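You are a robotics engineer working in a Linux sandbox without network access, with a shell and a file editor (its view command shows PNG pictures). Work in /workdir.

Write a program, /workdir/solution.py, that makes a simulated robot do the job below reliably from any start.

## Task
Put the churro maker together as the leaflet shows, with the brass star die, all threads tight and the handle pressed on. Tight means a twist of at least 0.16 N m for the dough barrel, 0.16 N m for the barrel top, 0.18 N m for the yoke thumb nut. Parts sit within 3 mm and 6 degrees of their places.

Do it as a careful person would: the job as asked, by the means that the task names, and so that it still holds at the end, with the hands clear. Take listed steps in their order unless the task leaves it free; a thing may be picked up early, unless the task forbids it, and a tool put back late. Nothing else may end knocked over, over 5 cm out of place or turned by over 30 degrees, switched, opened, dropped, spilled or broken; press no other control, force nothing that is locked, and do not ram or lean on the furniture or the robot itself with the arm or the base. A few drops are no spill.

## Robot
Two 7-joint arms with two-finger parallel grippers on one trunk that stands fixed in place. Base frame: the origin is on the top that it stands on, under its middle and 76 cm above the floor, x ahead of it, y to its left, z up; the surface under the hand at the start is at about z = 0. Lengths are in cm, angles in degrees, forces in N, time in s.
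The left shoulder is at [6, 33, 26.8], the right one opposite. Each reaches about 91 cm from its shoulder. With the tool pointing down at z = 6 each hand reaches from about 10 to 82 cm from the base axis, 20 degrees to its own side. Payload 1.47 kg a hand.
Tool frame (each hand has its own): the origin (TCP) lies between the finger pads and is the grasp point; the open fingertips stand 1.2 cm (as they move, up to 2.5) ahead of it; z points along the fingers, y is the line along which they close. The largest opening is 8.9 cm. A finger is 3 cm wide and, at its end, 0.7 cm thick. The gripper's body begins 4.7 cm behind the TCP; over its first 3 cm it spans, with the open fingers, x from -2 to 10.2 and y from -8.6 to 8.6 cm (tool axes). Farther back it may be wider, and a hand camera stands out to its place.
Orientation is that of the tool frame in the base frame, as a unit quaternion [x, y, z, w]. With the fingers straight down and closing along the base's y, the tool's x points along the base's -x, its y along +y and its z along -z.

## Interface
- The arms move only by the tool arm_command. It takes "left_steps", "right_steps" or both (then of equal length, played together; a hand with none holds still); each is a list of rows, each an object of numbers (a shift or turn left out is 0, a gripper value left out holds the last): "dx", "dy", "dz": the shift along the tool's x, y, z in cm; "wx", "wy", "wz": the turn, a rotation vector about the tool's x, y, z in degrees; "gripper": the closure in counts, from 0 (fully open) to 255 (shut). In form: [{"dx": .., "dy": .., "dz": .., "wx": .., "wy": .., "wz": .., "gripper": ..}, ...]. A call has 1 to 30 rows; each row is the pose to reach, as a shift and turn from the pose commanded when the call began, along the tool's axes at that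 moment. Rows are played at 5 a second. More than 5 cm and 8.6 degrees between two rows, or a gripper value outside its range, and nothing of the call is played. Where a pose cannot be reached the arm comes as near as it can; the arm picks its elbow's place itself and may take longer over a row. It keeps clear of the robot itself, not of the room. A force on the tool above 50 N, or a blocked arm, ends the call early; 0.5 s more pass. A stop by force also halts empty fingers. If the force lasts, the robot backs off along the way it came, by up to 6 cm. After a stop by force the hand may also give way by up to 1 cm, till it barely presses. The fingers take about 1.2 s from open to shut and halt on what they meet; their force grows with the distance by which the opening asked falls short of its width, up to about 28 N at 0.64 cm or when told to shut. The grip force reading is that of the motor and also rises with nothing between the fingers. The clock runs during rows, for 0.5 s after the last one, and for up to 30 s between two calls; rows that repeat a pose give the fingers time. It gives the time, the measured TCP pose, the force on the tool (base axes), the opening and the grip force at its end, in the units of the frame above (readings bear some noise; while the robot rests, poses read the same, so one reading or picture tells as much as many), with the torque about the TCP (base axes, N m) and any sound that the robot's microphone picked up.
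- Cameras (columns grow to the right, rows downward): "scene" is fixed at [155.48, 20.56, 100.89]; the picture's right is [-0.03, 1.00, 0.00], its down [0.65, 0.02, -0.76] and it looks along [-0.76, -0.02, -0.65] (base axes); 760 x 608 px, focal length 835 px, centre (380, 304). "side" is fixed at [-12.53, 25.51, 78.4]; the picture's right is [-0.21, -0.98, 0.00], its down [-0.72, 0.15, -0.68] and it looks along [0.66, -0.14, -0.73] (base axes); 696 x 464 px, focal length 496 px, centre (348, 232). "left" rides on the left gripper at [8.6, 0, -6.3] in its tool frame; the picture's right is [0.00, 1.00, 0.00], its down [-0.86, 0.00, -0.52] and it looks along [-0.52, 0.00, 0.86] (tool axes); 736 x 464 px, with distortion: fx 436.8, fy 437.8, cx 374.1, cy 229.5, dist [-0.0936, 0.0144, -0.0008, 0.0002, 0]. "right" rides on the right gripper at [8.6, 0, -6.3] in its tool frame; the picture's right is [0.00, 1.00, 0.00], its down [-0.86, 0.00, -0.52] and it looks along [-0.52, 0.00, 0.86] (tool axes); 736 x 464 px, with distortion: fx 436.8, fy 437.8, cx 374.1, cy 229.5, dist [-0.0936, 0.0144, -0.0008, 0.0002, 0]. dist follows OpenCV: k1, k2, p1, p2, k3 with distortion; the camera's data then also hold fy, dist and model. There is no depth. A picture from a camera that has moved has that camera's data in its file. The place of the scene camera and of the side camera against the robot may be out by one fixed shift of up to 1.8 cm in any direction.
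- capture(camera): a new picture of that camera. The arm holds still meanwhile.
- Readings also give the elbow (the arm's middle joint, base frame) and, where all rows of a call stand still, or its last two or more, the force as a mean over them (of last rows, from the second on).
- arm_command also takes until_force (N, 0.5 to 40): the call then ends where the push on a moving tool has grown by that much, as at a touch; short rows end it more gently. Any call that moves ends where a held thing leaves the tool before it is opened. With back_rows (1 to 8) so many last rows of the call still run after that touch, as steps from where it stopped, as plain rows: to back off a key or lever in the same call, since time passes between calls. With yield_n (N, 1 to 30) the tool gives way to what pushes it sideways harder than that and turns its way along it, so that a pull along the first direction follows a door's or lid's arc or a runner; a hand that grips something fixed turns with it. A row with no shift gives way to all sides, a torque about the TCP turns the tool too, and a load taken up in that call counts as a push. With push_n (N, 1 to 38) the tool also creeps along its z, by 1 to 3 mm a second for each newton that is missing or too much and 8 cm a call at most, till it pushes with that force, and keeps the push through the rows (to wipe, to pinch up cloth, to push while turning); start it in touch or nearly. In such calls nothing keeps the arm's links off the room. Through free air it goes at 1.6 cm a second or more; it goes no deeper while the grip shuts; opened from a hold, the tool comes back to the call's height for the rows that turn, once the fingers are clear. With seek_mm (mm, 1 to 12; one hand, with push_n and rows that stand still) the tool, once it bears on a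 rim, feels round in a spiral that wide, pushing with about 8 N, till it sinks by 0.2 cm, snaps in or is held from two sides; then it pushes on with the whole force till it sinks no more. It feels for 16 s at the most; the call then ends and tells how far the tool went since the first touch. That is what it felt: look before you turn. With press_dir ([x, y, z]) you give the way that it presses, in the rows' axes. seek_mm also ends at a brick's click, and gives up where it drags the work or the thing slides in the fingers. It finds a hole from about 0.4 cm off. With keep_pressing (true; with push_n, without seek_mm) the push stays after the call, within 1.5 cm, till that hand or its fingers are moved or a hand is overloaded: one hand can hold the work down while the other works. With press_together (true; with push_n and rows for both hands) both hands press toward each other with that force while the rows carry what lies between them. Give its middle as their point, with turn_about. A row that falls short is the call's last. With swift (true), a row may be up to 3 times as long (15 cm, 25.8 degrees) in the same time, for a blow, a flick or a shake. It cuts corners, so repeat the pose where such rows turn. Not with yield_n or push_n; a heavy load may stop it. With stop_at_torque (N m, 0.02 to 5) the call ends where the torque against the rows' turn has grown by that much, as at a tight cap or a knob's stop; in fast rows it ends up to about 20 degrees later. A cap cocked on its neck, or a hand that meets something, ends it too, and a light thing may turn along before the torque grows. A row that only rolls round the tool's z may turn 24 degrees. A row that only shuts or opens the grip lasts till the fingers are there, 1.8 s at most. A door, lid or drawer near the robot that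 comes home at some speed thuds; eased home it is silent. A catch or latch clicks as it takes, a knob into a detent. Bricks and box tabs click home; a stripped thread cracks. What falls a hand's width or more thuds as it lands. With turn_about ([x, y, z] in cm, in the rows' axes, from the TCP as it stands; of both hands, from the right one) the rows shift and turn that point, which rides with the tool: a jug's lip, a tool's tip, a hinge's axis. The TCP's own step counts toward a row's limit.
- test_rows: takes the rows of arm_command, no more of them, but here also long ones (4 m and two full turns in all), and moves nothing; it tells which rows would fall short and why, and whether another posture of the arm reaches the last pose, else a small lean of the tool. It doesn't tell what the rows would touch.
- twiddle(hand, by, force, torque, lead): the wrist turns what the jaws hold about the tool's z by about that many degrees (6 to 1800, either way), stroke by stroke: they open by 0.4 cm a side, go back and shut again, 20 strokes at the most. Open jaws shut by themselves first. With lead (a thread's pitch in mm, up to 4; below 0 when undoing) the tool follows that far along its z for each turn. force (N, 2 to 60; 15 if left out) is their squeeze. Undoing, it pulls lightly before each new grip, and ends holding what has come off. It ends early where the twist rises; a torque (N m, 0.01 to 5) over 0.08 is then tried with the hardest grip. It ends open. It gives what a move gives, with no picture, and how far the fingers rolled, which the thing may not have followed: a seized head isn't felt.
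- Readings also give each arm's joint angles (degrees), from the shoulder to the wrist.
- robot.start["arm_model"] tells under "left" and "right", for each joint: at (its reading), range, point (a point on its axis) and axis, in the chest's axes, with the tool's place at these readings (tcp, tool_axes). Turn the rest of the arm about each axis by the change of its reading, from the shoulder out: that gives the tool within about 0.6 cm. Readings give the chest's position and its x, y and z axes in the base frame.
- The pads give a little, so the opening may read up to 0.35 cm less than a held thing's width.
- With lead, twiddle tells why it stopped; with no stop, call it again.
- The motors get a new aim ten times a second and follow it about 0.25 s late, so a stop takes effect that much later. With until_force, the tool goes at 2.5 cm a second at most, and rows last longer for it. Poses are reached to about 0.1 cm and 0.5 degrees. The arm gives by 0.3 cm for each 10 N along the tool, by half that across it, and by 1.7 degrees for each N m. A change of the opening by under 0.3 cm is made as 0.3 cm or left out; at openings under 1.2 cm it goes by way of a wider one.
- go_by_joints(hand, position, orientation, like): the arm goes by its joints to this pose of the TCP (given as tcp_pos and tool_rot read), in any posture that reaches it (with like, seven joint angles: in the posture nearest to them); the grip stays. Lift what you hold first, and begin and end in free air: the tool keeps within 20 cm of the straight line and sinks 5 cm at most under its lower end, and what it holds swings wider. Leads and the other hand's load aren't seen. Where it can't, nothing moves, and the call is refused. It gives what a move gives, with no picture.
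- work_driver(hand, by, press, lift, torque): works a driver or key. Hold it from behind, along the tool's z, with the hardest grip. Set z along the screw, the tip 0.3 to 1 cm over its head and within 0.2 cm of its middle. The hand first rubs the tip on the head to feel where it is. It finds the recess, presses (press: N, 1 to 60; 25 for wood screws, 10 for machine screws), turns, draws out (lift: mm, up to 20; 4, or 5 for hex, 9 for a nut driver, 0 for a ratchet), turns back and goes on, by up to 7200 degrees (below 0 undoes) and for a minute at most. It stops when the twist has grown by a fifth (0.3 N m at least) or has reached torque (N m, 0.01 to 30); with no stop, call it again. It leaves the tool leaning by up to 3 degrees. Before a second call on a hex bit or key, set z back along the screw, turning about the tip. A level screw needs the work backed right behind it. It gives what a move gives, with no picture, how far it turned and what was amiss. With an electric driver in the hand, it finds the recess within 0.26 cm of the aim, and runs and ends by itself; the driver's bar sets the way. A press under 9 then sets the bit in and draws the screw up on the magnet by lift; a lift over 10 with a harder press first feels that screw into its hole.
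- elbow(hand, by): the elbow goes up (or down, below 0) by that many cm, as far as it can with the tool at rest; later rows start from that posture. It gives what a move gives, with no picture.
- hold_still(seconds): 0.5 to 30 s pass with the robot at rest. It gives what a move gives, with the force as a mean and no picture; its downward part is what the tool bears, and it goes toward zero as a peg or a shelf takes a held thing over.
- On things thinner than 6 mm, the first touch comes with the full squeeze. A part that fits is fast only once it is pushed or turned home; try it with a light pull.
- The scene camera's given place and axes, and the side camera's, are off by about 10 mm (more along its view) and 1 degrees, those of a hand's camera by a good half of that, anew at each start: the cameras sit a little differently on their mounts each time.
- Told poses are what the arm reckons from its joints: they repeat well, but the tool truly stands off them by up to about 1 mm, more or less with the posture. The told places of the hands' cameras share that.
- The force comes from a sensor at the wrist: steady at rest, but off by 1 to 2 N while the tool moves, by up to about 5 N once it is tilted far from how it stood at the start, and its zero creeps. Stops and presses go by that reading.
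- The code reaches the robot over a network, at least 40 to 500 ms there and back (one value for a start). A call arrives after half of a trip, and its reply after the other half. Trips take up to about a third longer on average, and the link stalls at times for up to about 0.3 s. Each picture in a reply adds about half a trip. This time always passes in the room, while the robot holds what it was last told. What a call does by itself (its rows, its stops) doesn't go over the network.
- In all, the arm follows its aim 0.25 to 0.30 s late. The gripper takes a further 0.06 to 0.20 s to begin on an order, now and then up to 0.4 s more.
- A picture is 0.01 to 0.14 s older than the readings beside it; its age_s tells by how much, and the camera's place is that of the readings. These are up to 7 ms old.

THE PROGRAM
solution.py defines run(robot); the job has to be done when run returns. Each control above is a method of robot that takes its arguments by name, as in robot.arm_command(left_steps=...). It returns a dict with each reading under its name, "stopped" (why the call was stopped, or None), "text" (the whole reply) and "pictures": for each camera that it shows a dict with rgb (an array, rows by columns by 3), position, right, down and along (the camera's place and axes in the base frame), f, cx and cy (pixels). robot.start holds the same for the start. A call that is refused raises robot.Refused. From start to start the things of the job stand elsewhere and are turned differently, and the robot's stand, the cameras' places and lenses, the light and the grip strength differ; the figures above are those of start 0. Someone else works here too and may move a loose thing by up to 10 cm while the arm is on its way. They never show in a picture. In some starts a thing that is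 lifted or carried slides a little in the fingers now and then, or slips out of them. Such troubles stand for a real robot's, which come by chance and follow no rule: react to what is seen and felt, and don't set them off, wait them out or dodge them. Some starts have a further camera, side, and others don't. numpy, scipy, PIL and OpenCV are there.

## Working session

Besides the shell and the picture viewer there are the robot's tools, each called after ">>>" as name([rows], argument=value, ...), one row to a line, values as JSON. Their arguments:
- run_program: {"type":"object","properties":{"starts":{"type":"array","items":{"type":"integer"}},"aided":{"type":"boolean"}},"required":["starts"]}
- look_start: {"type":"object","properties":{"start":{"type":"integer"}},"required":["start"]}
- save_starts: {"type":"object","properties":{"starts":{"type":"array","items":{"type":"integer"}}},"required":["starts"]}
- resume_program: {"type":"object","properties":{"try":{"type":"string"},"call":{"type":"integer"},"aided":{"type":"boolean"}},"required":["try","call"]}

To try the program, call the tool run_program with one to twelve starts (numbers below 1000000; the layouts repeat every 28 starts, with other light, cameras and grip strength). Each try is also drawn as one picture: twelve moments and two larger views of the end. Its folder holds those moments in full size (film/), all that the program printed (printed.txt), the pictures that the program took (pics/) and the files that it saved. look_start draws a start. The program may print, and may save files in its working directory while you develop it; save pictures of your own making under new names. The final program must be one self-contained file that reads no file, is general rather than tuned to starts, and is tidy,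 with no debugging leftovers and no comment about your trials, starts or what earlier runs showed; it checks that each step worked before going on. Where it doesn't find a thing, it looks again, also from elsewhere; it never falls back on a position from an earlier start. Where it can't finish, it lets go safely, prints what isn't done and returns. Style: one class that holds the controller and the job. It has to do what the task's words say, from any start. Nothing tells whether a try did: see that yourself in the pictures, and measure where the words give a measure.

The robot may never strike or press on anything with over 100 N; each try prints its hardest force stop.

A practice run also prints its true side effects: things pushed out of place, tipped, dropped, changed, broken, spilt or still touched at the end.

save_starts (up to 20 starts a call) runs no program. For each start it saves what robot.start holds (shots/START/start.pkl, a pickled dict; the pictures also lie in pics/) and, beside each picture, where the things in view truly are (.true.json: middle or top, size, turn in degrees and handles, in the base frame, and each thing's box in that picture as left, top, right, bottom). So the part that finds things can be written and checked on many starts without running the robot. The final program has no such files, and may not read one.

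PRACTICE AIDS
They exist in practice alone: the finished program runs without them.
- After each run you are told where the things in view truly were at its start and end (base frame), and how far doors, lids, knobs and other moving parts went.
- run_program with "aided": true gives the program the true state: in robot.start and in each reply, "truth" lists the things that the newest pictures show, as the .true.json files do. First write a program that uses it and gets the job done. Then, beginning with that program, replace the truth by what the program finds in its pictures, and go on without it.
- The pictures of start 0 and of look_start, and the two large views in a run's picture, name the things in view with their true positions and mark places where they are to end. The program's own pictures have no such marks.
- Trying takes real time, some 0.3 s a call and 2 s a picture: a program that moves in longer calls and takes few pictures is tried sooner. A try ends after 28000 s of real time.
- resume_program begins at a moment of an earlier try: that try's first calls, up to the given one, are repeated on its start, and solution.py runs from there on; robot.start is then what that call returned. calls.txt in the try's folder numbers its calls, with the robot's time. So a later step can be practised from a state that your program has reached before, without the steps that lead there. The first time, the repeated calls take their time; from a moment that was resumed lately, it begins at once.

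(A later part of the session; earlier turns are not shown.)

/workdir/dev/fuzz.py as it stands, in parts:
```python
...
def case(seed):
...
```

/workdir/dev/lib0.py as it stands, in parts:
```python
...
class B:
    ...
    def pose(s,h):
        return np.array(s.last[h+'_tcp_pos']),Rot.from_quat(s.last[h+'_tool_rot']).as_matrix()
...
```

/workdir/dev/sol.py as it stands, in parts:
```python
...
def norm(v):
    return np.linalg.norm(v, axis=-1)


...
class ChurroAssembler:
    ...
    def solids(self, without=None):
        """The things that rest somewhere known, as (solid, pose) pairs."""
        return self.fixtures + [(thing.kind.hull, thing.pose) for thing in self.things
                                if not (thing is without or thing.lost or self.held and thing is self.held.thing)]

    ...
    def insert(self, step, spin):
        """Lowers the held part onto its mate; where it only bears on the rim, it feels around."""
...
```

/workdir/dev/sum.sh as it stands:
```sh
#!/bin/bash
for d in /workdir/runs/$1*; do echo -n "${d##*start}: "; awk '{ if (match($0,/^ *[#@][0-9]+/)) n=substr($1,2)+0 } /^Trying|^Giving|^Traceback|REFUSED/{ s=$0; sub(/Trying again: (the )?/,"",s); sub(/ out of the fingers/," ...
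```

>>> run_program(starts=[170,172,177,179,180,181,182,183,185,217], aided=true)

```text
start 170: the program ran to its end; ended at 1098 s after 626 calls; force stops 0; side effects: none; picture: runs/024_start170/film.png
truly, at the start (base frame, cm): churro maker stand middle [46.8, 19.9, 4.4], turned 32.0 degrees; drip saucer middle [34.4, 3.9, 1.7], turned 39.0 degrees; two-armed yoke middle [18.7, 3.3, 1.8], turned -140.0 degrees; star die middle [30.1, -10.4, 2.5], turned -160.0 degrees; die gasket middle [26.7, -2.4, 1.9], turned 39.0 degrees; dough plunger middle [71.5, 41.5, 8.2], turned 106.0 degrees; yoke thumb nut middle [66.1, 26.7, 2.0], turned 114.0 degrees; yoke thumb nut middle [84.1, 27.1, 2.0], turned 91.0 degrees; dough barrel middle [60.2, 39.4, 6.4], turned 39.0 degrees; barrel top middle [73.0, 31.9, 2.0], turned -174.0 degrees; cross handle middle [83.2, 38.9, 1.1], turned 127.0 degrees; churro maker leaflet middle [33.9, 51.8, 13.3], turned 42.0 degrees; plain die middle [40.7, -3.8, 2.6], turned 39.0 degrees; churro die board middle [29.9, 1.5, 1.2], turned 39.0 degrees; churro barrel board middle [70.0, 34.6, 0.7], turned 39.0 degrees
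truly, at the end (base frame, cm): churro maker stand middle [46.8, 19.9, 4.4], turned 31.0 degrees; drip saucer middle [46.9, 19.9, 2.6], turned 161.0 degrees; two-armed yoke middle [46.8, 19.9, 7.5], turned -148.0 degrees; star die middle [46.9, 19.9, 7.7], turned 156.0 degrees; die gasket middle [46.9, 19.9, 9.2], turned 77.0 degrees; dough plunger middle [46.8, 19.9, 16.8], turned 80.0 degrees; yoke thumb nut middle [41.5, 16.6, 8.7], turned 32.0 degrees; yoke thumb nut middle [52.1, 23.1, 8.7], turned -179.0 degrees; dough barrel middle [46.8, 19.9, 13.2], turned 36.0 degrees; barrel top middle [46.8, 19.9, 18.8], turned 61.0 degrees; cross handle middle [46.8, 19.9, 24.0], turned 33.0 degrees; churro maker leaflet middle [33.9, 51.8, 13.3], turned 42.0 degrees
END sim 1098 real 1626 cpu 110 calls 626

start 172: the program ran to its end; ended at 1398 s after 705 calls; force stops 0; side effects: none; picture: runs/024_start172/film.png
truly, at the start (base frame, cm): churro maker stand middle [43.8, 30.7, 4.4], turned 41.0 degrees; drip saucer middle [32.6, 15.8, 1.7], turned 56.0 degrees; two-armed yoke middle [14.8, 19.2, 1.8], turned 173.0 degrees; star die middle [43.0, 0.0, 1.6], turned 84.0 degrees; die gasket middle [27.1, 7.5, 1.9], turned 56.0 degrees; dough plunger middle [55.7, 68.5, 8.2], turned 172.0 degrees; yoke thumb nut middle [62.4, 41.9, 2.0], turned 50.0 degrees; yoke thumb nut middle [55.5, 61.6, 2.0], turned -86.0 degrees; dough barrel middle [48.5, 55.8, 3.6], turned -44.0 degrees; barrel top middle [59.0, 51.0, 2.0], turned -10.0 degrees; cross handle middle [65.0, 64.0, 1.7], turned -43.0 degrees; plain die middle [41.0, 10.3, 2.6], turned 56.0 degrees; churro maker leaflet middle [20.9, 61.2, 13.3], turned 56.0 degrees; churro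 die board middle [29.0, 12.2, 1.2], turned 56.0 degrees; churro barrel board middle [57.9, 55.5, 0.7], turned 56.0 degrees
truly, at the end (base frame, cm): churro maker stand middle [43.8, 30.8, 4.4], turned 40.0 degrees; drip saucer middle [43.8, 30.7, 2.6], turned 82.0 degrees; two-armed yoke middle [43.8, 30.7, 7.5], turned -140.0 degrees; star die middle [43.9, 30.7, 7.7], turned 23.0 degrees; die gasket middle [43.9, 30.7, 9.2], turned 95.0 degrees; dough plunger middle [43.8, 30.7, 16.8], turned 61.0 degrees; yoke thumb nut middle [39.1, 26.7, 8.7], turned 31.0 degrees; yoke thumb nut middle [48.5, 34.8, 8.7], turned -20.0 degrees; dough barrel middle [43.8, 30.7, 13.2], turned -6.0 degrees; barrel top middle [43.8, 30.7, 18.8], turned -123.0 degrees; cross handle middle [43.8, 30.7, 24.0], turned 40.0 degrees; plain die middle [40.9, 10.3, 2.6], turned 56.0 degrees; churro maker leaflet middle [20.9, 61.2, 13.3], turned 56.0 degrees
END sim 1398 real 2115 cpu 219 calls 705

start 177: the program ran to its end; ended at 1511 s after 655 calls; force stops 0; side effects: none; picture: runs/024_start177/film.png
truly, at the start (base frame, cm): churro maker stand middle [46.3, 24.4, 4.4], turned 46.0 degrees; drip saucer middle [22.0, 23.7, 1.7], turned 4.0 degrees; two-armed yoke middle [15.1, 8.0, 1.8], turned -162.0 degrees; star die middle [34.4, -7.9, 2.5], turned 93.0 degrees; die gasket middle [24.6, 2.2, 1.9], turned 46.0 degrees; dough plunger middle [73.1, 64.3, 0.9], turned -43.0 degrees; yoke thumb nut middle [66.6, 28.8, 2.0], turned -129.0 degrees; yoke thumb nut middle [78.8, 42.6, 2.0], turned 66.0 degrees; dough barrel middle [53.9, 50.6, 3.6], turned -92.0 degrees; barrel top middle [65.5, 48.1, 2.0], turned 20.0 degrees; cross handle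 middle [72.7, 35.4, 2.0], turned -42.0 degrees; churro maker leaflet middle [30.3, 53.9, 13.3], turned 46.0 degrees; plain die middle [38.8, 2.4, 2.6], turned 46.0 degrees; churro barrel board middle [63.7, 43.7, 0.7], turned 46.0 degrees; churro die board middle [27.4, 6.5, 1.2], turned 46.0 degrees
truly, at the end (base frame, cm): churro maker stand middle [46.2, 24.5, 4.4], turned 46.0 degrees; drip saucer middle [46.3, 24.4, 2.6], turned 22.0 degrees; two-armed yoke middle [46.3, 24.6, 7.5], turned -134.0 degrees; star die middle [46.2, 24.6, 7.7], turned 93.0 degrees; die gasket middle [46.2, 24.6, 9.2], turned 86.0 degrees; dough plunger middle [46.3, 24.6, 16.8], turned 140.0 degrees; yoke thumb nut middle [41.9, 20.1, 8.7], turned 119.0 degrees; yoke thumb nut middle [50.5, 28.9, 8.7], turned 49.0 degrees; dough barrel middle [46.3, 24.6, 13.2], turned -158.0 degrees; barrel top middle [46.3, 24.6, 18.8], turned 138.0 degrees; cross handle middle [46.3, 24.6, 24.0], turned 46.0 degrees; churro maker leaflet middle [30.3, 53.9, 13.3], turned 46.0 degrees
END sim 1511 real 2122 cpu 163 calls 655

start 179: the program ran to its end; ended at 1033 s after 576 calls; force stops 0; side effects: none; picture: runs/024_start179/film.png
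truly, at the start (base frame, cm): churro maker stand middle [51.0, 26.1, 4.4], turned 45.0 degrees; drip saucer middle [35.5, 9.5, 1.7], turned 48.0 degrees; two-armed yoke middle [16.3, 9.9, 1.8], turned 52.0 degrees; star die middle [34.1, -6.1, 2.5], turned 88.0 degrees; die gasket middle [28.8, 2.1, 1.9], turned 48.0 degrees; dough plunger middle [72.3, 45.6, 8.2], turned 33.0 degrees; yoke thumb nut middle [69.5, 32.9, 2.0], turned 48.0 degrees; yoke thumb nut middle [79.8, 41.5, 2.0], turned 101.0 degrees; dough barrel middle [55.4, 48.7, 6.4], turned 48.0 degrees; barrel top middle [62.9, 42.0, 2.0], turned 48.0 degrees; cross handle middle [71.2, 53.1, 2.0], turned 140.0 degrees; churro maker leaflet middle [29.4, 55.1, 13.3], turned 41.0 degrees; plain die middle [43.0, 2.9, 2.6], turned 48.0 degrees; churro die board middle [31.4, 6.5, 1.2], turned 48.0 degrees; churro barrel board middle [65.9, 45.4, 0.7], turned 48.0 degrees
truly, at the end (base frame, cm): churro maker stand middle [50.9, 26.1, 4.4], turned 45.0 degrees; drip saucer middle [51.0, 26.1, 2.6], turned -42.0 degrees; two-armed yoke middle [51.0, 26.1, 7.5], turned 45.0 degrees; star die middle [51.1, 26.1, 7.7], turned 85.0 degrees; die gasket middle [51.1, 26.0, 9.2], turned 83.0 degrees; dough plunger middle [51.0, 26.1, 16.8], turned -177.0 degrees; yoke thumb nut middle [46.5, 21.7, 8.7], turned -60.0 degrees; yoke thumb nut middle [55.3, 30.4, 8.7], turned 77.0 degrees; dough barrel middle [51.0, 26.1, 13.2], turned -46.0 degrees; barrel top middle [51.0, 26.1, 18.9], turned 89.0 degrees; cross handle middle [51.0, 26.1, 24.0], turned -135.0 degrees; churro maker leaflet middle [29.4, 55.1, 13.3], turned 41.0 degrees
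END sim 1033 real 1574 cpu 98 calls 576

start 180: the program ran to its end; ended at 1283 s after 678 calls; force stops 0; side effects: none; picture: runs/024_start180/film.png
truly, at the start (base frame, cm): churro maker stand middle [46.1, -11.8, 4.4], turned 66.0 degrees; drip saucer middle [44.5, -30.8, 1.7], turned 77.0 degrees; two-armed yoke middle [35.1, -33.8, 1.8], turned 77.0 degrees; star die middle [37.1, -48.4, 1.6], turned -24.0 degrees; die gasket middle [42.3, -40.5, 1.9], turned 77.0 degrees; dough plunger middle [59.5, 27.8, 7.3], turned -128.0 degrees; yoke thumb nut middle [39.1, 20.5, 2.0], turned 129.0 degrees; yoke thumb nut middle [66.5, 9.9, 2.0], turned 162.0 degrees; dough barrel middle [43.2, 13.1, 6.4], turned 77.0 degrees; barrel top middle [57.2, 17.2, 2.0], turned 167.0 degrees; cross handle middle [51.1, 31.8, 1.6], turned -111.0 degrees; plain die middle [54.3, -33.0, 2.6], turned 77.0 degrees; churro die board middle [42.5, -35.4, 1.2], turned 77.0 degrees; churro maker leaflet middle [20.1, 5.5, 13.3], turned 78.0 degrees; churro barrel board middle [54.0, 15.3, 0.7], turned 77.0 degrees
truly, at the end (base frame, cm): churro maker stand middle [46.0, -11.9, 4.4], turned 66.0 degrees; drip saucer middle [46.0, -11.9, 2.6], turned 82.0 degrees; two-armed yoke middle [46.0, -11.9, 7.5], turned 65.0 degrees; star die middle [46.1, -11.9, 7.7], turned -92.0 degrees; die gasket middle [46.1, -11.9, 9.2], turned 123.0 degrees; dough plunger middle [46.0, -11.9, 16.8], turned -92.0 degrees; yoke thumb nut middle [48.6, -6.2, 8.7], turned -145.0 degrees; yoke thumb nut middle [43.5, -17.5, 8.7], turned -114.0 degrees; dough barrel middle [46.0, -11.9, 13.2], turned -42.0 degrees; barrel top middle [46.0, -11.9, 18.9], turned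 117.0 degrees; cross handle middle [46.0, -11.9, 24.0], turned -114.0 degrees; capper bell middle [4.4, -81.1, 26.5], slid to -0.0 (shut 0.0, open 2.0); crown capper middle [4.0, -82.6, 18.5], turned 167.0 degrees; churro maker leaflet middle [20.1, 5.5, 13.3], turned 78.0 degrees
truly, parts that move: capper bell slides from 0 (shut) to 20 (open) mm: -0 at the start, -0 to -0 on the way, -0 at the end; capper lever turns from -80 (shut) to 20 (open) degrees: -80 at the start, -80 to -80 on the way, -80 at the end
Trying again: the star die slipped out of the fingers.
END sim 1283 real 1947 cpu 198 calls 678

start 181: the program ran to its end; ended at 1226 s after 622 calls; force stops 0; side effects: none; picture: runs/024_start181/film.png
truly, at the start (base frame, cm): churro maker stand middle [41.5, 32.1, 4.4], turned 18.0 degrees; drip saucer middle [33.3, 13.9, 1.7], turned 54.0 degrees; two-armed yoke middle [16.4, 15.6, 1.8], turned 2.0 degrees; star die middle [29.5, -3.1, 1.6], turned -86.0 degrees; die gasket middle [27.4, 5.9, 1.9], turned 54.0 degrees; dough plunger middle [54.1, 63.4, 8.2], turned 54.0 degrees; yoke thumb nut middle [62.6, 44.5, 2.0], turned 97.0 degrees; yoke thumb nut middle [72.0, 54.7, 2.0], turned 3.0 degrees; dough barrel middle [49.3, 55.2, 6.4], turned 54.0 degrees; barrel top middle [69.6, 41.9, 2.0], turned 147.0 degrees; cross handle middle [66.0, 62.7, 1.8], turned -67.0 degrees; churro maker leaflet middle [23.0, 59.3, 13.3], turned 58.0 degrees; plain die middle [41.3, 8.0, 2.6], turned 54.0 degrees; churro die board middle [29.5, 10.5, 1.2], turned 54.0 degrees; churro barrel board middle [60.0, 52.9, 0.7], turned 54.0 degrees
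truly, at the end (base frame, cm): churro maker stand middle [41.5, 32.1, 4.4], turned 18.0 degrees; drip saucer middle [41.5, 32.1, 2.6], turned 43.0 degrees; two-armed yoke middle [41.5, 32.1, 7.5], turned 18.0 degrees; star die middle [41.6, 32.0, 7.7], turned -42.0 degrees; die gasket middle [41.6, 32.0, 9.2], turned 93.0 degrees; dough plunger middle [41.5, 32.1, 16.8], turned -149.0 degrees; yoke thumb nut middle [35.6, 30.2, 8.7], turned -178.0 degrees; yoke thumb nut middle [47.4, 34.0, 8.7], turned 118.0 degrees; dough barrel middle [41.5, 32.1, 13.2], turned -142.0 degrees; barrel top middle [41.5, 32.1, 18.8], turned -155.0 degrees; cross handle middle [41.5, 32.1, 24.0], turned -162.0 degrees; churro maker leaflet middle [23.0, 59.3, 13.3], turned 58.0 degrees; plain die middle [41.3, 8.0, 2.6], turned 54.0 degrees
Trying again: the drip saucer slipped out of the fingers.
END sim 1226 real 1803 cpu 111 calls 622

start 182: the program ran to its end; ended at 1248 s after 676 calls; force stops 0; side effects: none; picture: runs/024_start182/film.png
truly, at the start (base frame, cm): churro maker stand middle [46.9, 23.8, 4.4], turned 58.0 degrees; drip saucer middle [35.1, 7.1, 1.7], turned 48.0 degrees; two-armed yoke middle [17.7, 8.2, 1.8], turned 28.0 degrees; star die middle [24.7, -6.5, 1.6], turned -173.0 degrees; die gasket middle [28.4, -0.4, 1.9], turned 48.0 degrees; dough plunger middle [68.4, 42.0, 8.2], turned 106.0 degrees; yoke thumb nut middle [67.2, 34.3, 2.0], turned -69.0 degrees; yoke thumb nut middle [80.3, 35.6, 2.0], turned 19.0 degrees; dough barrel middle [56.6, 45.0, 3.6], turned 25.0 degrees; barrel top middle [78.6, 52.9, 1.1], turned 9.0 degrees; cross handle middle [66.7, 59.0, 1.7], turned -2.0 degrees; churro maker leaflet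 middle [29.6, 53.0, 13.3], turned 47.0 degrees; plain die middle [42.5, 0.4, 2.6], turned 48.0 degrees; churro die board middle [31.0, 4.0, 1.2], turned 48.0 degrees; churro barrel board middle [65.6, 42.8, 0.7], turned 48.0 degrees
truly, at the end (base frame, cm): churro maker stand middle [46.8, 23.9, 4.4], turned 58.0 degrees; drip saucer middle [46.9, 23.9, 2.6], turned 76.0 degrees; two-armed yoke middle [46.8, 23.8, 7.5], turned -122.0 degrees; star die middle [46.8, 23.8, 7.7], turned 97.0 degrees; die gasket middle [46.9, 23.8, 9.2], turned 84.0 degrees; dough plunger middle [46.7, 23.8, 16.8], turned 29.0 degrees; yoke thumb nut middle [43.5, 18.6, 8.7], turned -34.0 degrees; yoke thumb nut middle [50.1, 29.1, 8.7], turned 13.0 degrees; dough barrel middle [46.8, 23.8, 13.2], turned -132.0 degrees; barrel top middle [46.8, 23.8, 18.8], turned -16.0 degrees; cross handle middle [46.7, 23.8, 24.0], turned -122.0 degrees; churro maker leaflet middle [29.6, 53.0, 13.3], turned 47.0 degrees
truly, parts that move: capper bell slides from 0 (shut) to 20 (open) mm: -0 at the start, -0 to -0 on the way, -0 at the end
END sim 1248 real 1894 cpu 138 calls 676

start 183: the program ran to its end; ended at 1248 s after 611 calls; force stops 0; side effects: none; picture: runs/024_start183/film.png
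truly, at the start (base frame, cm): churro maker stand middle [46.5, 28.1, 4.4], turned 60.0 degrees; drip saucer middle [34.7, 9.9, 1.7], turned 49.0 degrees; two-armed yoke middle [19.2, 18.3, 1.8], turned 78.0 degrees; star die middle [26.1, -7.1, 1.6], turned 58.0 degrees; die gasket middle [28.2, 2.3, 1.9], turned 49.0 degrees; dough plunger middle [64.9, 63.8, 7.3], turned 20.0 degrees; yoke thumb nut middle [64.9, 33.2, 2.0], turned 169.0 degrees; yoke thumb nut middle [79.3, 41.1, 2.0], turned -111.0 degrees; dough barrel middle [55.8, 51.7, 3.8], turned 48.0 degrees; barrel top middle [62.5, 46.1, 2.0], turned 170.0 degrees; cross handle middle [71.1, 47.8, 2.0], turned 139.0 degrees; churro maker leaflet middle [27.0, 57.5, 13.3], turned 49.0 degrees; plain die middle [42.3, 3.4, 2.6], turned 49.0 degrees; churro die board middle [30.7, 6.7, 1.2], turned 49.0 degrees
truly, at the end (base frame, cm): churro maker stand middle [46.4, 28.1, 4.4], turned 60.0 degrees; drip saucer middle [46.4, 28.2, 2.6], turned -40.0 degrees; two-armed yoke middle [46.4, 28.2, 7.5], turned 60.0 degrees; star die middle [46.3, 28.1, 7.7], turned 146.0 degrees; die gasket middle [46.3, 28.2, 9.2], turned 91.0 degrees; dough plunger middle [46.4, 28.2, 16.8], turned 124.0 degrees; yoke thumb nut middle [43.3, 22.8, 8.7], turned -166.0 degrees; yoke thumb nut middle [49.5, 33.5, 8.7], turned -121.0 degrees; dough barrel middle [46.4, 28.2, 13.2], turned 28.0 degrees; barrel top middle [46.4, 28.2, 18.8], turned -92.0 degrees; cross handle middle [46.4, 28.2, 24.0], turned 60.0 degrees; churro maker leaflet middle [27.0, 57.5, 13.3], turned 49.0 degrees
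END sim 1248 real 1800 cpu 114 calls 611

start 185: the program ran to its end; ended at 1340 s after 670 calls; force stops 0; side effects: none; picture: runs/024_start185/film.png
truly, at the start (base frame, cm): churro maker stand middle [51.4, 12.1, 4.4], turned 35.0 degrees; drip saucer middle [34.4, 3.5, 1.7], turned 39.0 degrees; two-armed yoke middle [20.4, 5.7, 1.8], turned -130.0 degrees; star die middle [33.8, -13.7, 2.5], turned -142.0 degrees; die gasket middle [26.6, -2.7, 1.9], turned 39.0 degrees; dough plunger middle [65.4, 32.6, 8.2], turned 133.0 degrees; yoke thumb nut middle [73.7, 19.6, 2.0], turned 107.0 degrees; yoke thumb nut middle [75.1, 48.4, 1.2], turned 126.0 degrees; dough barrel middle [79.1, 34.8, 3.5], turned 42.0 degrees; barrel top middle [82.8, 26.6, 2.0], turned 59.0 degrees; cross handle middle [76.1, 41.4, 2.0], turned -156.0 degrees; churro maker leaflet middle [35.4, 48.9, 13.3], turned 40.0 degrees; plain die middle [40.7, -4.3, 2.6], turned 39.0 degrees; churro die board middle [29.9, 1.2, 1.2], turned 39.0 degrees; churro barrel board middle [70.4, 33.8, 0.7], turned 39.0 degrees
truly, at the end (base frame, cm): churro maker stand middle [51.3, 12.0, 4.4], turned 34.0 degrees; drip saucer middle [51.3, 12.0, 2.6], turned 88.0 degrees; two-armed yoke middle [51.3, 11.9, 7.5], turned -145.0 degrees; star die middle [51.3, 11.9, 7.7], turned -168.0 degrees; die gasket middle [51.3, 11.9, 9.2], turned 67.0 degrees; dough plunger middle [51.4, 11.9, 16.8], turned 47.0 degrees; yoke thumb nut middle [46.2, 8.5, 8.7], turned 125.0 degrees; yoke thumb nut middle [56.5, 15.5, 8.7], turned -10.0 degrees; dough barrel middle [51.3, 11.9, 13.2], turned -162.0 degrees; barrel top middle [51.3, 11.9, 18.9], turned 45.0 degrees; cross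 handle middle [51.4, 11.9, 24.0], turned 34.0 degrees; churro maker leaflet middle [35.4, 48.9, 13.3], turned 40.0 degrees
END sim 1340 real 1933 cpu 160 calls 670

start 217: the program ran to its end; ended at 1439 s after 694 calls; force stops 0; side effects: none; picture: runs/024_start217/film.png
truly, at the start (base frame, cm): churro maker stand middle [45.2, 32.5, 4.4], turned 64.0 degrees; drip saucer middle [34.5, 13.2, 1.7], turned 54.0 degrees; two-armed yoke middle [20.5, 0.7, 0.9], turned -35.0 degrees; star die middle [17.5, 19.5, 2.5], turned 19.0 degrees; die gasket middle [28.6, 5.2, 1.9], turned 54.0 degrees; dough plunger middle [59.8, 63.6, 8.2], turned 59.0 degrees; yoke thumb nut middle [72.8, 37.8, 1.1], turned 106.0 degrees; yoke thumb nut middle [78.6, 44.2, 1.2], turned 55.0 degrees; dough barrel middle [47.1, 56.8, 3.6], turned 175.0 degrees; barrel top middle [78.1, 55.5, 1.5], turned -165.0 degrees; cross handle middle [63.8, 52.6, 2.0], turned -98.0 degrees; churro maker leaflet middle [24.9, 57.1, 13.3], turned 57.0 degrees; plain die middle [42.6, 7.3, 2.6], turned 54.0 degrees; churro die board middle [30.8, 9.8, 1.2], turned 54.0 degrees; churro barrel board middle [61.5, 51.7, 0.7], turned 54.0 degrees
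truly, at the end (base frame, cm): churro maker stand middle [45.1, 32.5, 4.4], turned 64.0 degrees; drip saucer middle [45.2, 32.5, 2.6], turned -167.0 degrees; two-armed yoke middle [45.2, 32.4, 7.5], turned -115.0 degrees; star die middle [45.2, 32.4, 7.7], turned 68.0 degrees; die gasket middle [45.3, 32.4, 9.2], turned 98.0 degrees; dough plunger middle [45.1, 32.5, 16.8], turned 78.0 degrees; yoke thumb nut middle [42.5, 26.9, 8.7], turned 87.0 degrees; yoke thumb nut middle [47.8, 38.1, 8.7], turned 153.0 degrees; dough barrel middle [45.2, 32.4, 13.2], turned 82.0 degrees; barrel top middle [45.2, 32.4, 18.8], turned -1.0 degrees; cross handle middle [45.1, 32.5, 24.0], turned 65.0 degrees; churro maker leaflet middle [24.9, 57.1, 13.3], turned 57.0 degrees
END sim 1439 real 2073 cpu 158 calls 694
```

```bash
cd /workdir; cp -r src dev/src_024; dev/sum.sh 024 | sed -E 's/[0-9]+ down //g; s/\([0-9]+ snap\) [0-9]+ press//'; cat /tmp/f1.txt /tmp/f2.txt | wc -l; grep -hv "^ok" /tmp/f1.txt /tmp/f2.txt | cut -c1-230; pgrep -f fuzz.py
```

```text
170:  
172: 611   #611 REFUSED go_by_joints it found no way there; nothing m  
177:  
179:  
180: 314 star die slipped. +  
181: 59 drip saucer slipped.  
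182:  
183:  
185:  
217: 226   #226 REFUSED go_by_joints it found no way there; nothing m  
244
FAIL  40 156 plunger at[87. 33.] rel[ 44. -10.] t98 cpu12 the plunger can't be gripped where it seems to lie.
FAIL  61 130 thumb nut at[54. 22.] rel[ 5. -2.] t90 cpu21 the thumb nut can't be gripped where it seems to lie.
FAIL  89 175 gasket at[26. -3.] rel[-29.  -4.] t0 cpu24 the gasket can't be gripped where it seems to lie.
FAIL  124 176 plunger at[43. 42.] rel[1. 5.] t98 cpu53 lunger:l11.4 105/16* | there is no clear way. | the plunger can't be gripped where it seems to lie.
FAIL  243 178 star die at[41. 22.] rel[-0.  6.] t48 cpu52 ar die:l5.7 45/22* | there is no clear way. | the star die can't be gripped where it seems to lie.
FAIL  253 157 thumb nut at[80. 23.] rel[29. -8.] t65 cpu180 the thumb nut can't be gripped where it seems to lie.
FAIL  255 88 barrel top at[51. 32.] rel[ 6. -4.] t0 cpu30 el top:l0.7 15/15 | there is no clear way. | the barrel top can't be gripped where it seems to lie.
FAIL  273 84 yoke at[ 8. 10.] rel[-34.  27.] t0 cpu155 yoke:r9.8 45/45* | there is no clear way. | yoke:r11.4 45/45* | yoke:r13.0 45/45* | yoke:r14.6 45/45* | yoke:r16.2 45/45* | yoke:r17.8 45/45*
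FAIL  304 169 gasket at[48. 34.] rel[-6.  0.] t0 cpu23 the gasket can't be gripped where it seems to lie.
6834
6836
```

```bash
cd /workdir; pkill -f fuzz.py; grep -h "^ok" /tmp/f1.txt /tmp/f2.txt | grep -E "the |there |a pose|one hand" | cut -c1-200; grep -hc '!rows' /tmp/f1.txt /tmp/f2.txt; cat > /tmp/a.py <<'E'
import sys; sys.path.insert(0,'/workdir/dev')
from fuzz import *
for seed in (40,61,89,253):
    c,st,t,name=case(seed); print(name); why(c,t); print([ (p[:3,3]-t.pose[:3,3]).round(1) for s,p in c.solids(t) if norm((p-t.pose)[:2,3])<9])
E
python3 /tmp/a.py
```

```text
ok 9 127 barrel top at[45. 36.] rel[6. 5.] t0 cpu11 el top:l0.2 0/0 | there is no clear way. | el top:l0.5 0/0
ok 45 184 gasket at[51. -4.] rel[-6.  1.] t0 cpu6 gasket:l7.5 45/45* | there is no clear way. | gasket:l2.6 15/15
ok 62 132 barrel at[43. 25.] rel[-4.  5.] t0 cpu14 barrel:l0.1 0/0 | there is no clear way. | barrel:l0.4 0/0
ok 108 100 barrel top at[63.  6.] rel[ 9. -4.] t0 cpu8 el top:l0.2 0/0 | there is no clear way. | el top:l0.5 0/0
ok 116 114 yoke at[50. 27.] rel[6. 4.] t0 cpu8 yoke:l0.4 0/0 | there is no clear way. | yoke:l0.6 0/0
0
1
40 156 plunger at[87. 33.] rel[ 44. -10.] t98
plunger [ 0.05  0.13 -0.99 -0.36 -0.92 -0.14 89.59 39.41  2.38]
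  left inf alone inf
  right inf alone inf
  spots [[58.0, 24.0, 1.0], [47.0, 17.0, 0.0], [32.0, -7.0, 1.0]]
[]
61 130 thumb nut at[54. 22.] rel[ 5. -2.] t90
thumb nut [ 0.   -0.   -1.    1.   -0.02  0.   53.12 22.29  3.02]
  left inf alone 0.1 -stand 0.9
  right inf alone 0.9
  spots [[60.0, 40.0, 1.0], [47.0, 37.0, 0.0], [33.0, 8.0, 1.0]]
[array([-3.4, -2.2, -3. ]), array([-3.4, -2.2, -1.2]), array([-3.4, -2.2,  3.6])]
89 175 gasket at[26. -3.] rel[-29.  -4.] t0
gasket [-0.97 -0.25  0.    0.    0.    1.   25.94 -2.5   0.85]
  left inf alone inf
  right inf alone inf
  spots [[32.0, 5.0, 1.0], [17.0, -7.0, 0.0], [23.0, 7.0, 1.0]]
[array([-0. ,  0.2, -0. ]), array([ 3. ,  4.3, -0.9])]
253 157 thumb nut at[80. 23.] rel[29. -8.] t65
thumb nut [ 0.42  0.03 -0.91  0.9   0.07  0.42 78.7  23.16  1.54]
  left 1.6
  right inf alone inf
  spots [[56.0, 30.0, 0.0], [45.0, 26.0, 0.0], [35.0, 5.0, 1.0]]
[array([ 3.9,  3.7, -0.6])]
```

```bash
cd /workdir && ls && ls src dev && wc -l src/* && cat dev/build.sh
```

```text
dev
pics
runs
shots
solution.py
src
start0
v
dev:
arm.py
build.sh
cal.pkl
cam.py
crop.py
dbg.py
dims.py
e1.py
e2.py
e3.py
ed.py
fuzz.py
heldpic.py
heldset.py
heldtest.py
kin.py
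lay.py
lg.sh
lib0.py
lib1.py
lib2.py
m.py
meas.py
mk.py
mkres.py
mock.py
mont.py
odd.py
pic.py
rec.py
replay.py
res.py
show.py
sol.py
src_024
sum.sh
t.py
tab.py
th29.pkl
th31.pkl
th32.pkl
th37.pkl
th40.pkl
th44.pkl
th45.pkl
th49.pkl
th50.pkl
th55.pkl
trace.py
u.py
x_arm.py

src:
a_geometry.py
b_things.py
c_robot.py
d_vision.py
e_find.py
f_motion.py
g_survey.py
h_carry.py
  213 src/a_geometry.py
  124 src/b_things.py
  186 src/c_robot.py
  243 src/d_vision.py
  114 src/e_find.py
  233 src/f_motion.py
  236 src/g_survey.py
  454 src/h_carry.py
 1803 total
#!/bin/bash
# build.sh [extra dev files...] -> solution.py ; always also writes dev/sol.py (pure program, importable)
cd /workdir; cat src/[a-z]_*.py > dev/sol.py; cat dev/sol.py "$@" > solution.py; python3 -c "import ast;ast.parse(open('solution.py').read())"; wc -l solution.py
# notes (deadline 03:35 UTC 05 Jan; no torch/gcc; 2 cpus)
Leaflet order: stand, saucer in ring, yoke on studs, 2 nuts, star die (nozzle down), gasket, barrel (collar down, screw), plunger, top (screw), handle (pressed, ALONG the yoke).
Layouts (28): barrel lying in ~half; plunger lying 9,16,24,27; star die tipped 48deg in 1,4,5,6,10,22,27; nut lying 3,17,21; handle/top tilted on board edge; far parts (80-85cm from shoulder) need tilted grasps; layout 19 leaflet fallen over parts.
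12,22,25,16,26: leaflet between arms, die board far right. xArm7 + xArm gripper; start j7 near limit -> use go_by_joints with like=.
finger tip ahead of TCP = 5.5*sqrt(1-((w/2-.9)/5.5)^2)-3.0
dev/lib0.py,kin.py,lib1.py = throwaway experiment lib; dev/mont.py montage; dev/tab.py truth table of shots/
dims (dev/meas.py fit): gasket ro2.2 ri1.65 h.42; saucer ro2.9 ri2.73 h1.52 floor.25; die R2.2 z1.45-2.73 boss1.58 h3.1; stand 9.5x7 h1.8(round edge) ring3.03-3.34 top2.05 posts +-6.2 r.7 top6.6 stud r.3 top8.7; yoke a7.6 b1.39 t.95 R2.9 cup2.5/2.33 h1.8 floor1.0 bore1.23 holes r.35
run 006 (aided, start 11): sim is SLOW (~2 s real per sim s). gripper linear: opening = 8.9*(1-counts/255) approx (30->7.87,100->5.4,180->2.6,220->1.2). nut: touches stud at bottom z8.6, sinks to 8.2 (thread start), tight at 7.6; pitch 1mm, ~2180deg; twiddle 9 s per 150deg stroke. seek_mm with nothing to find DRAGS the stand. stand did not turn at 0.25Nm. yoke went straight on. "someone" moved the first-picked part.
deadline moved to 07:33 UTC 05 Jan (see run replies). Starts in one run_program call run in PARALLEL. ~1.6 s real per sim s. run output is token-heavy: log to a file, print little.
run 007: slips-out are FREQUENT (3 of 7 picks): call stops with 'the held thing left the tool'; things mostly land upright. Must react only (no dodging/triggering). weights: yoke1.4N die1.9 plunger1.2 top.55 nut.5. barrel body dia 4.7, rod dia 1.2, handle 2.2. gasket is soft: opening 4.15 holds it (finger force ~0.6). left: +wz lowers j7. Hitting j7 limit swings the elbow wildly. swift gives no faster roll.
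```

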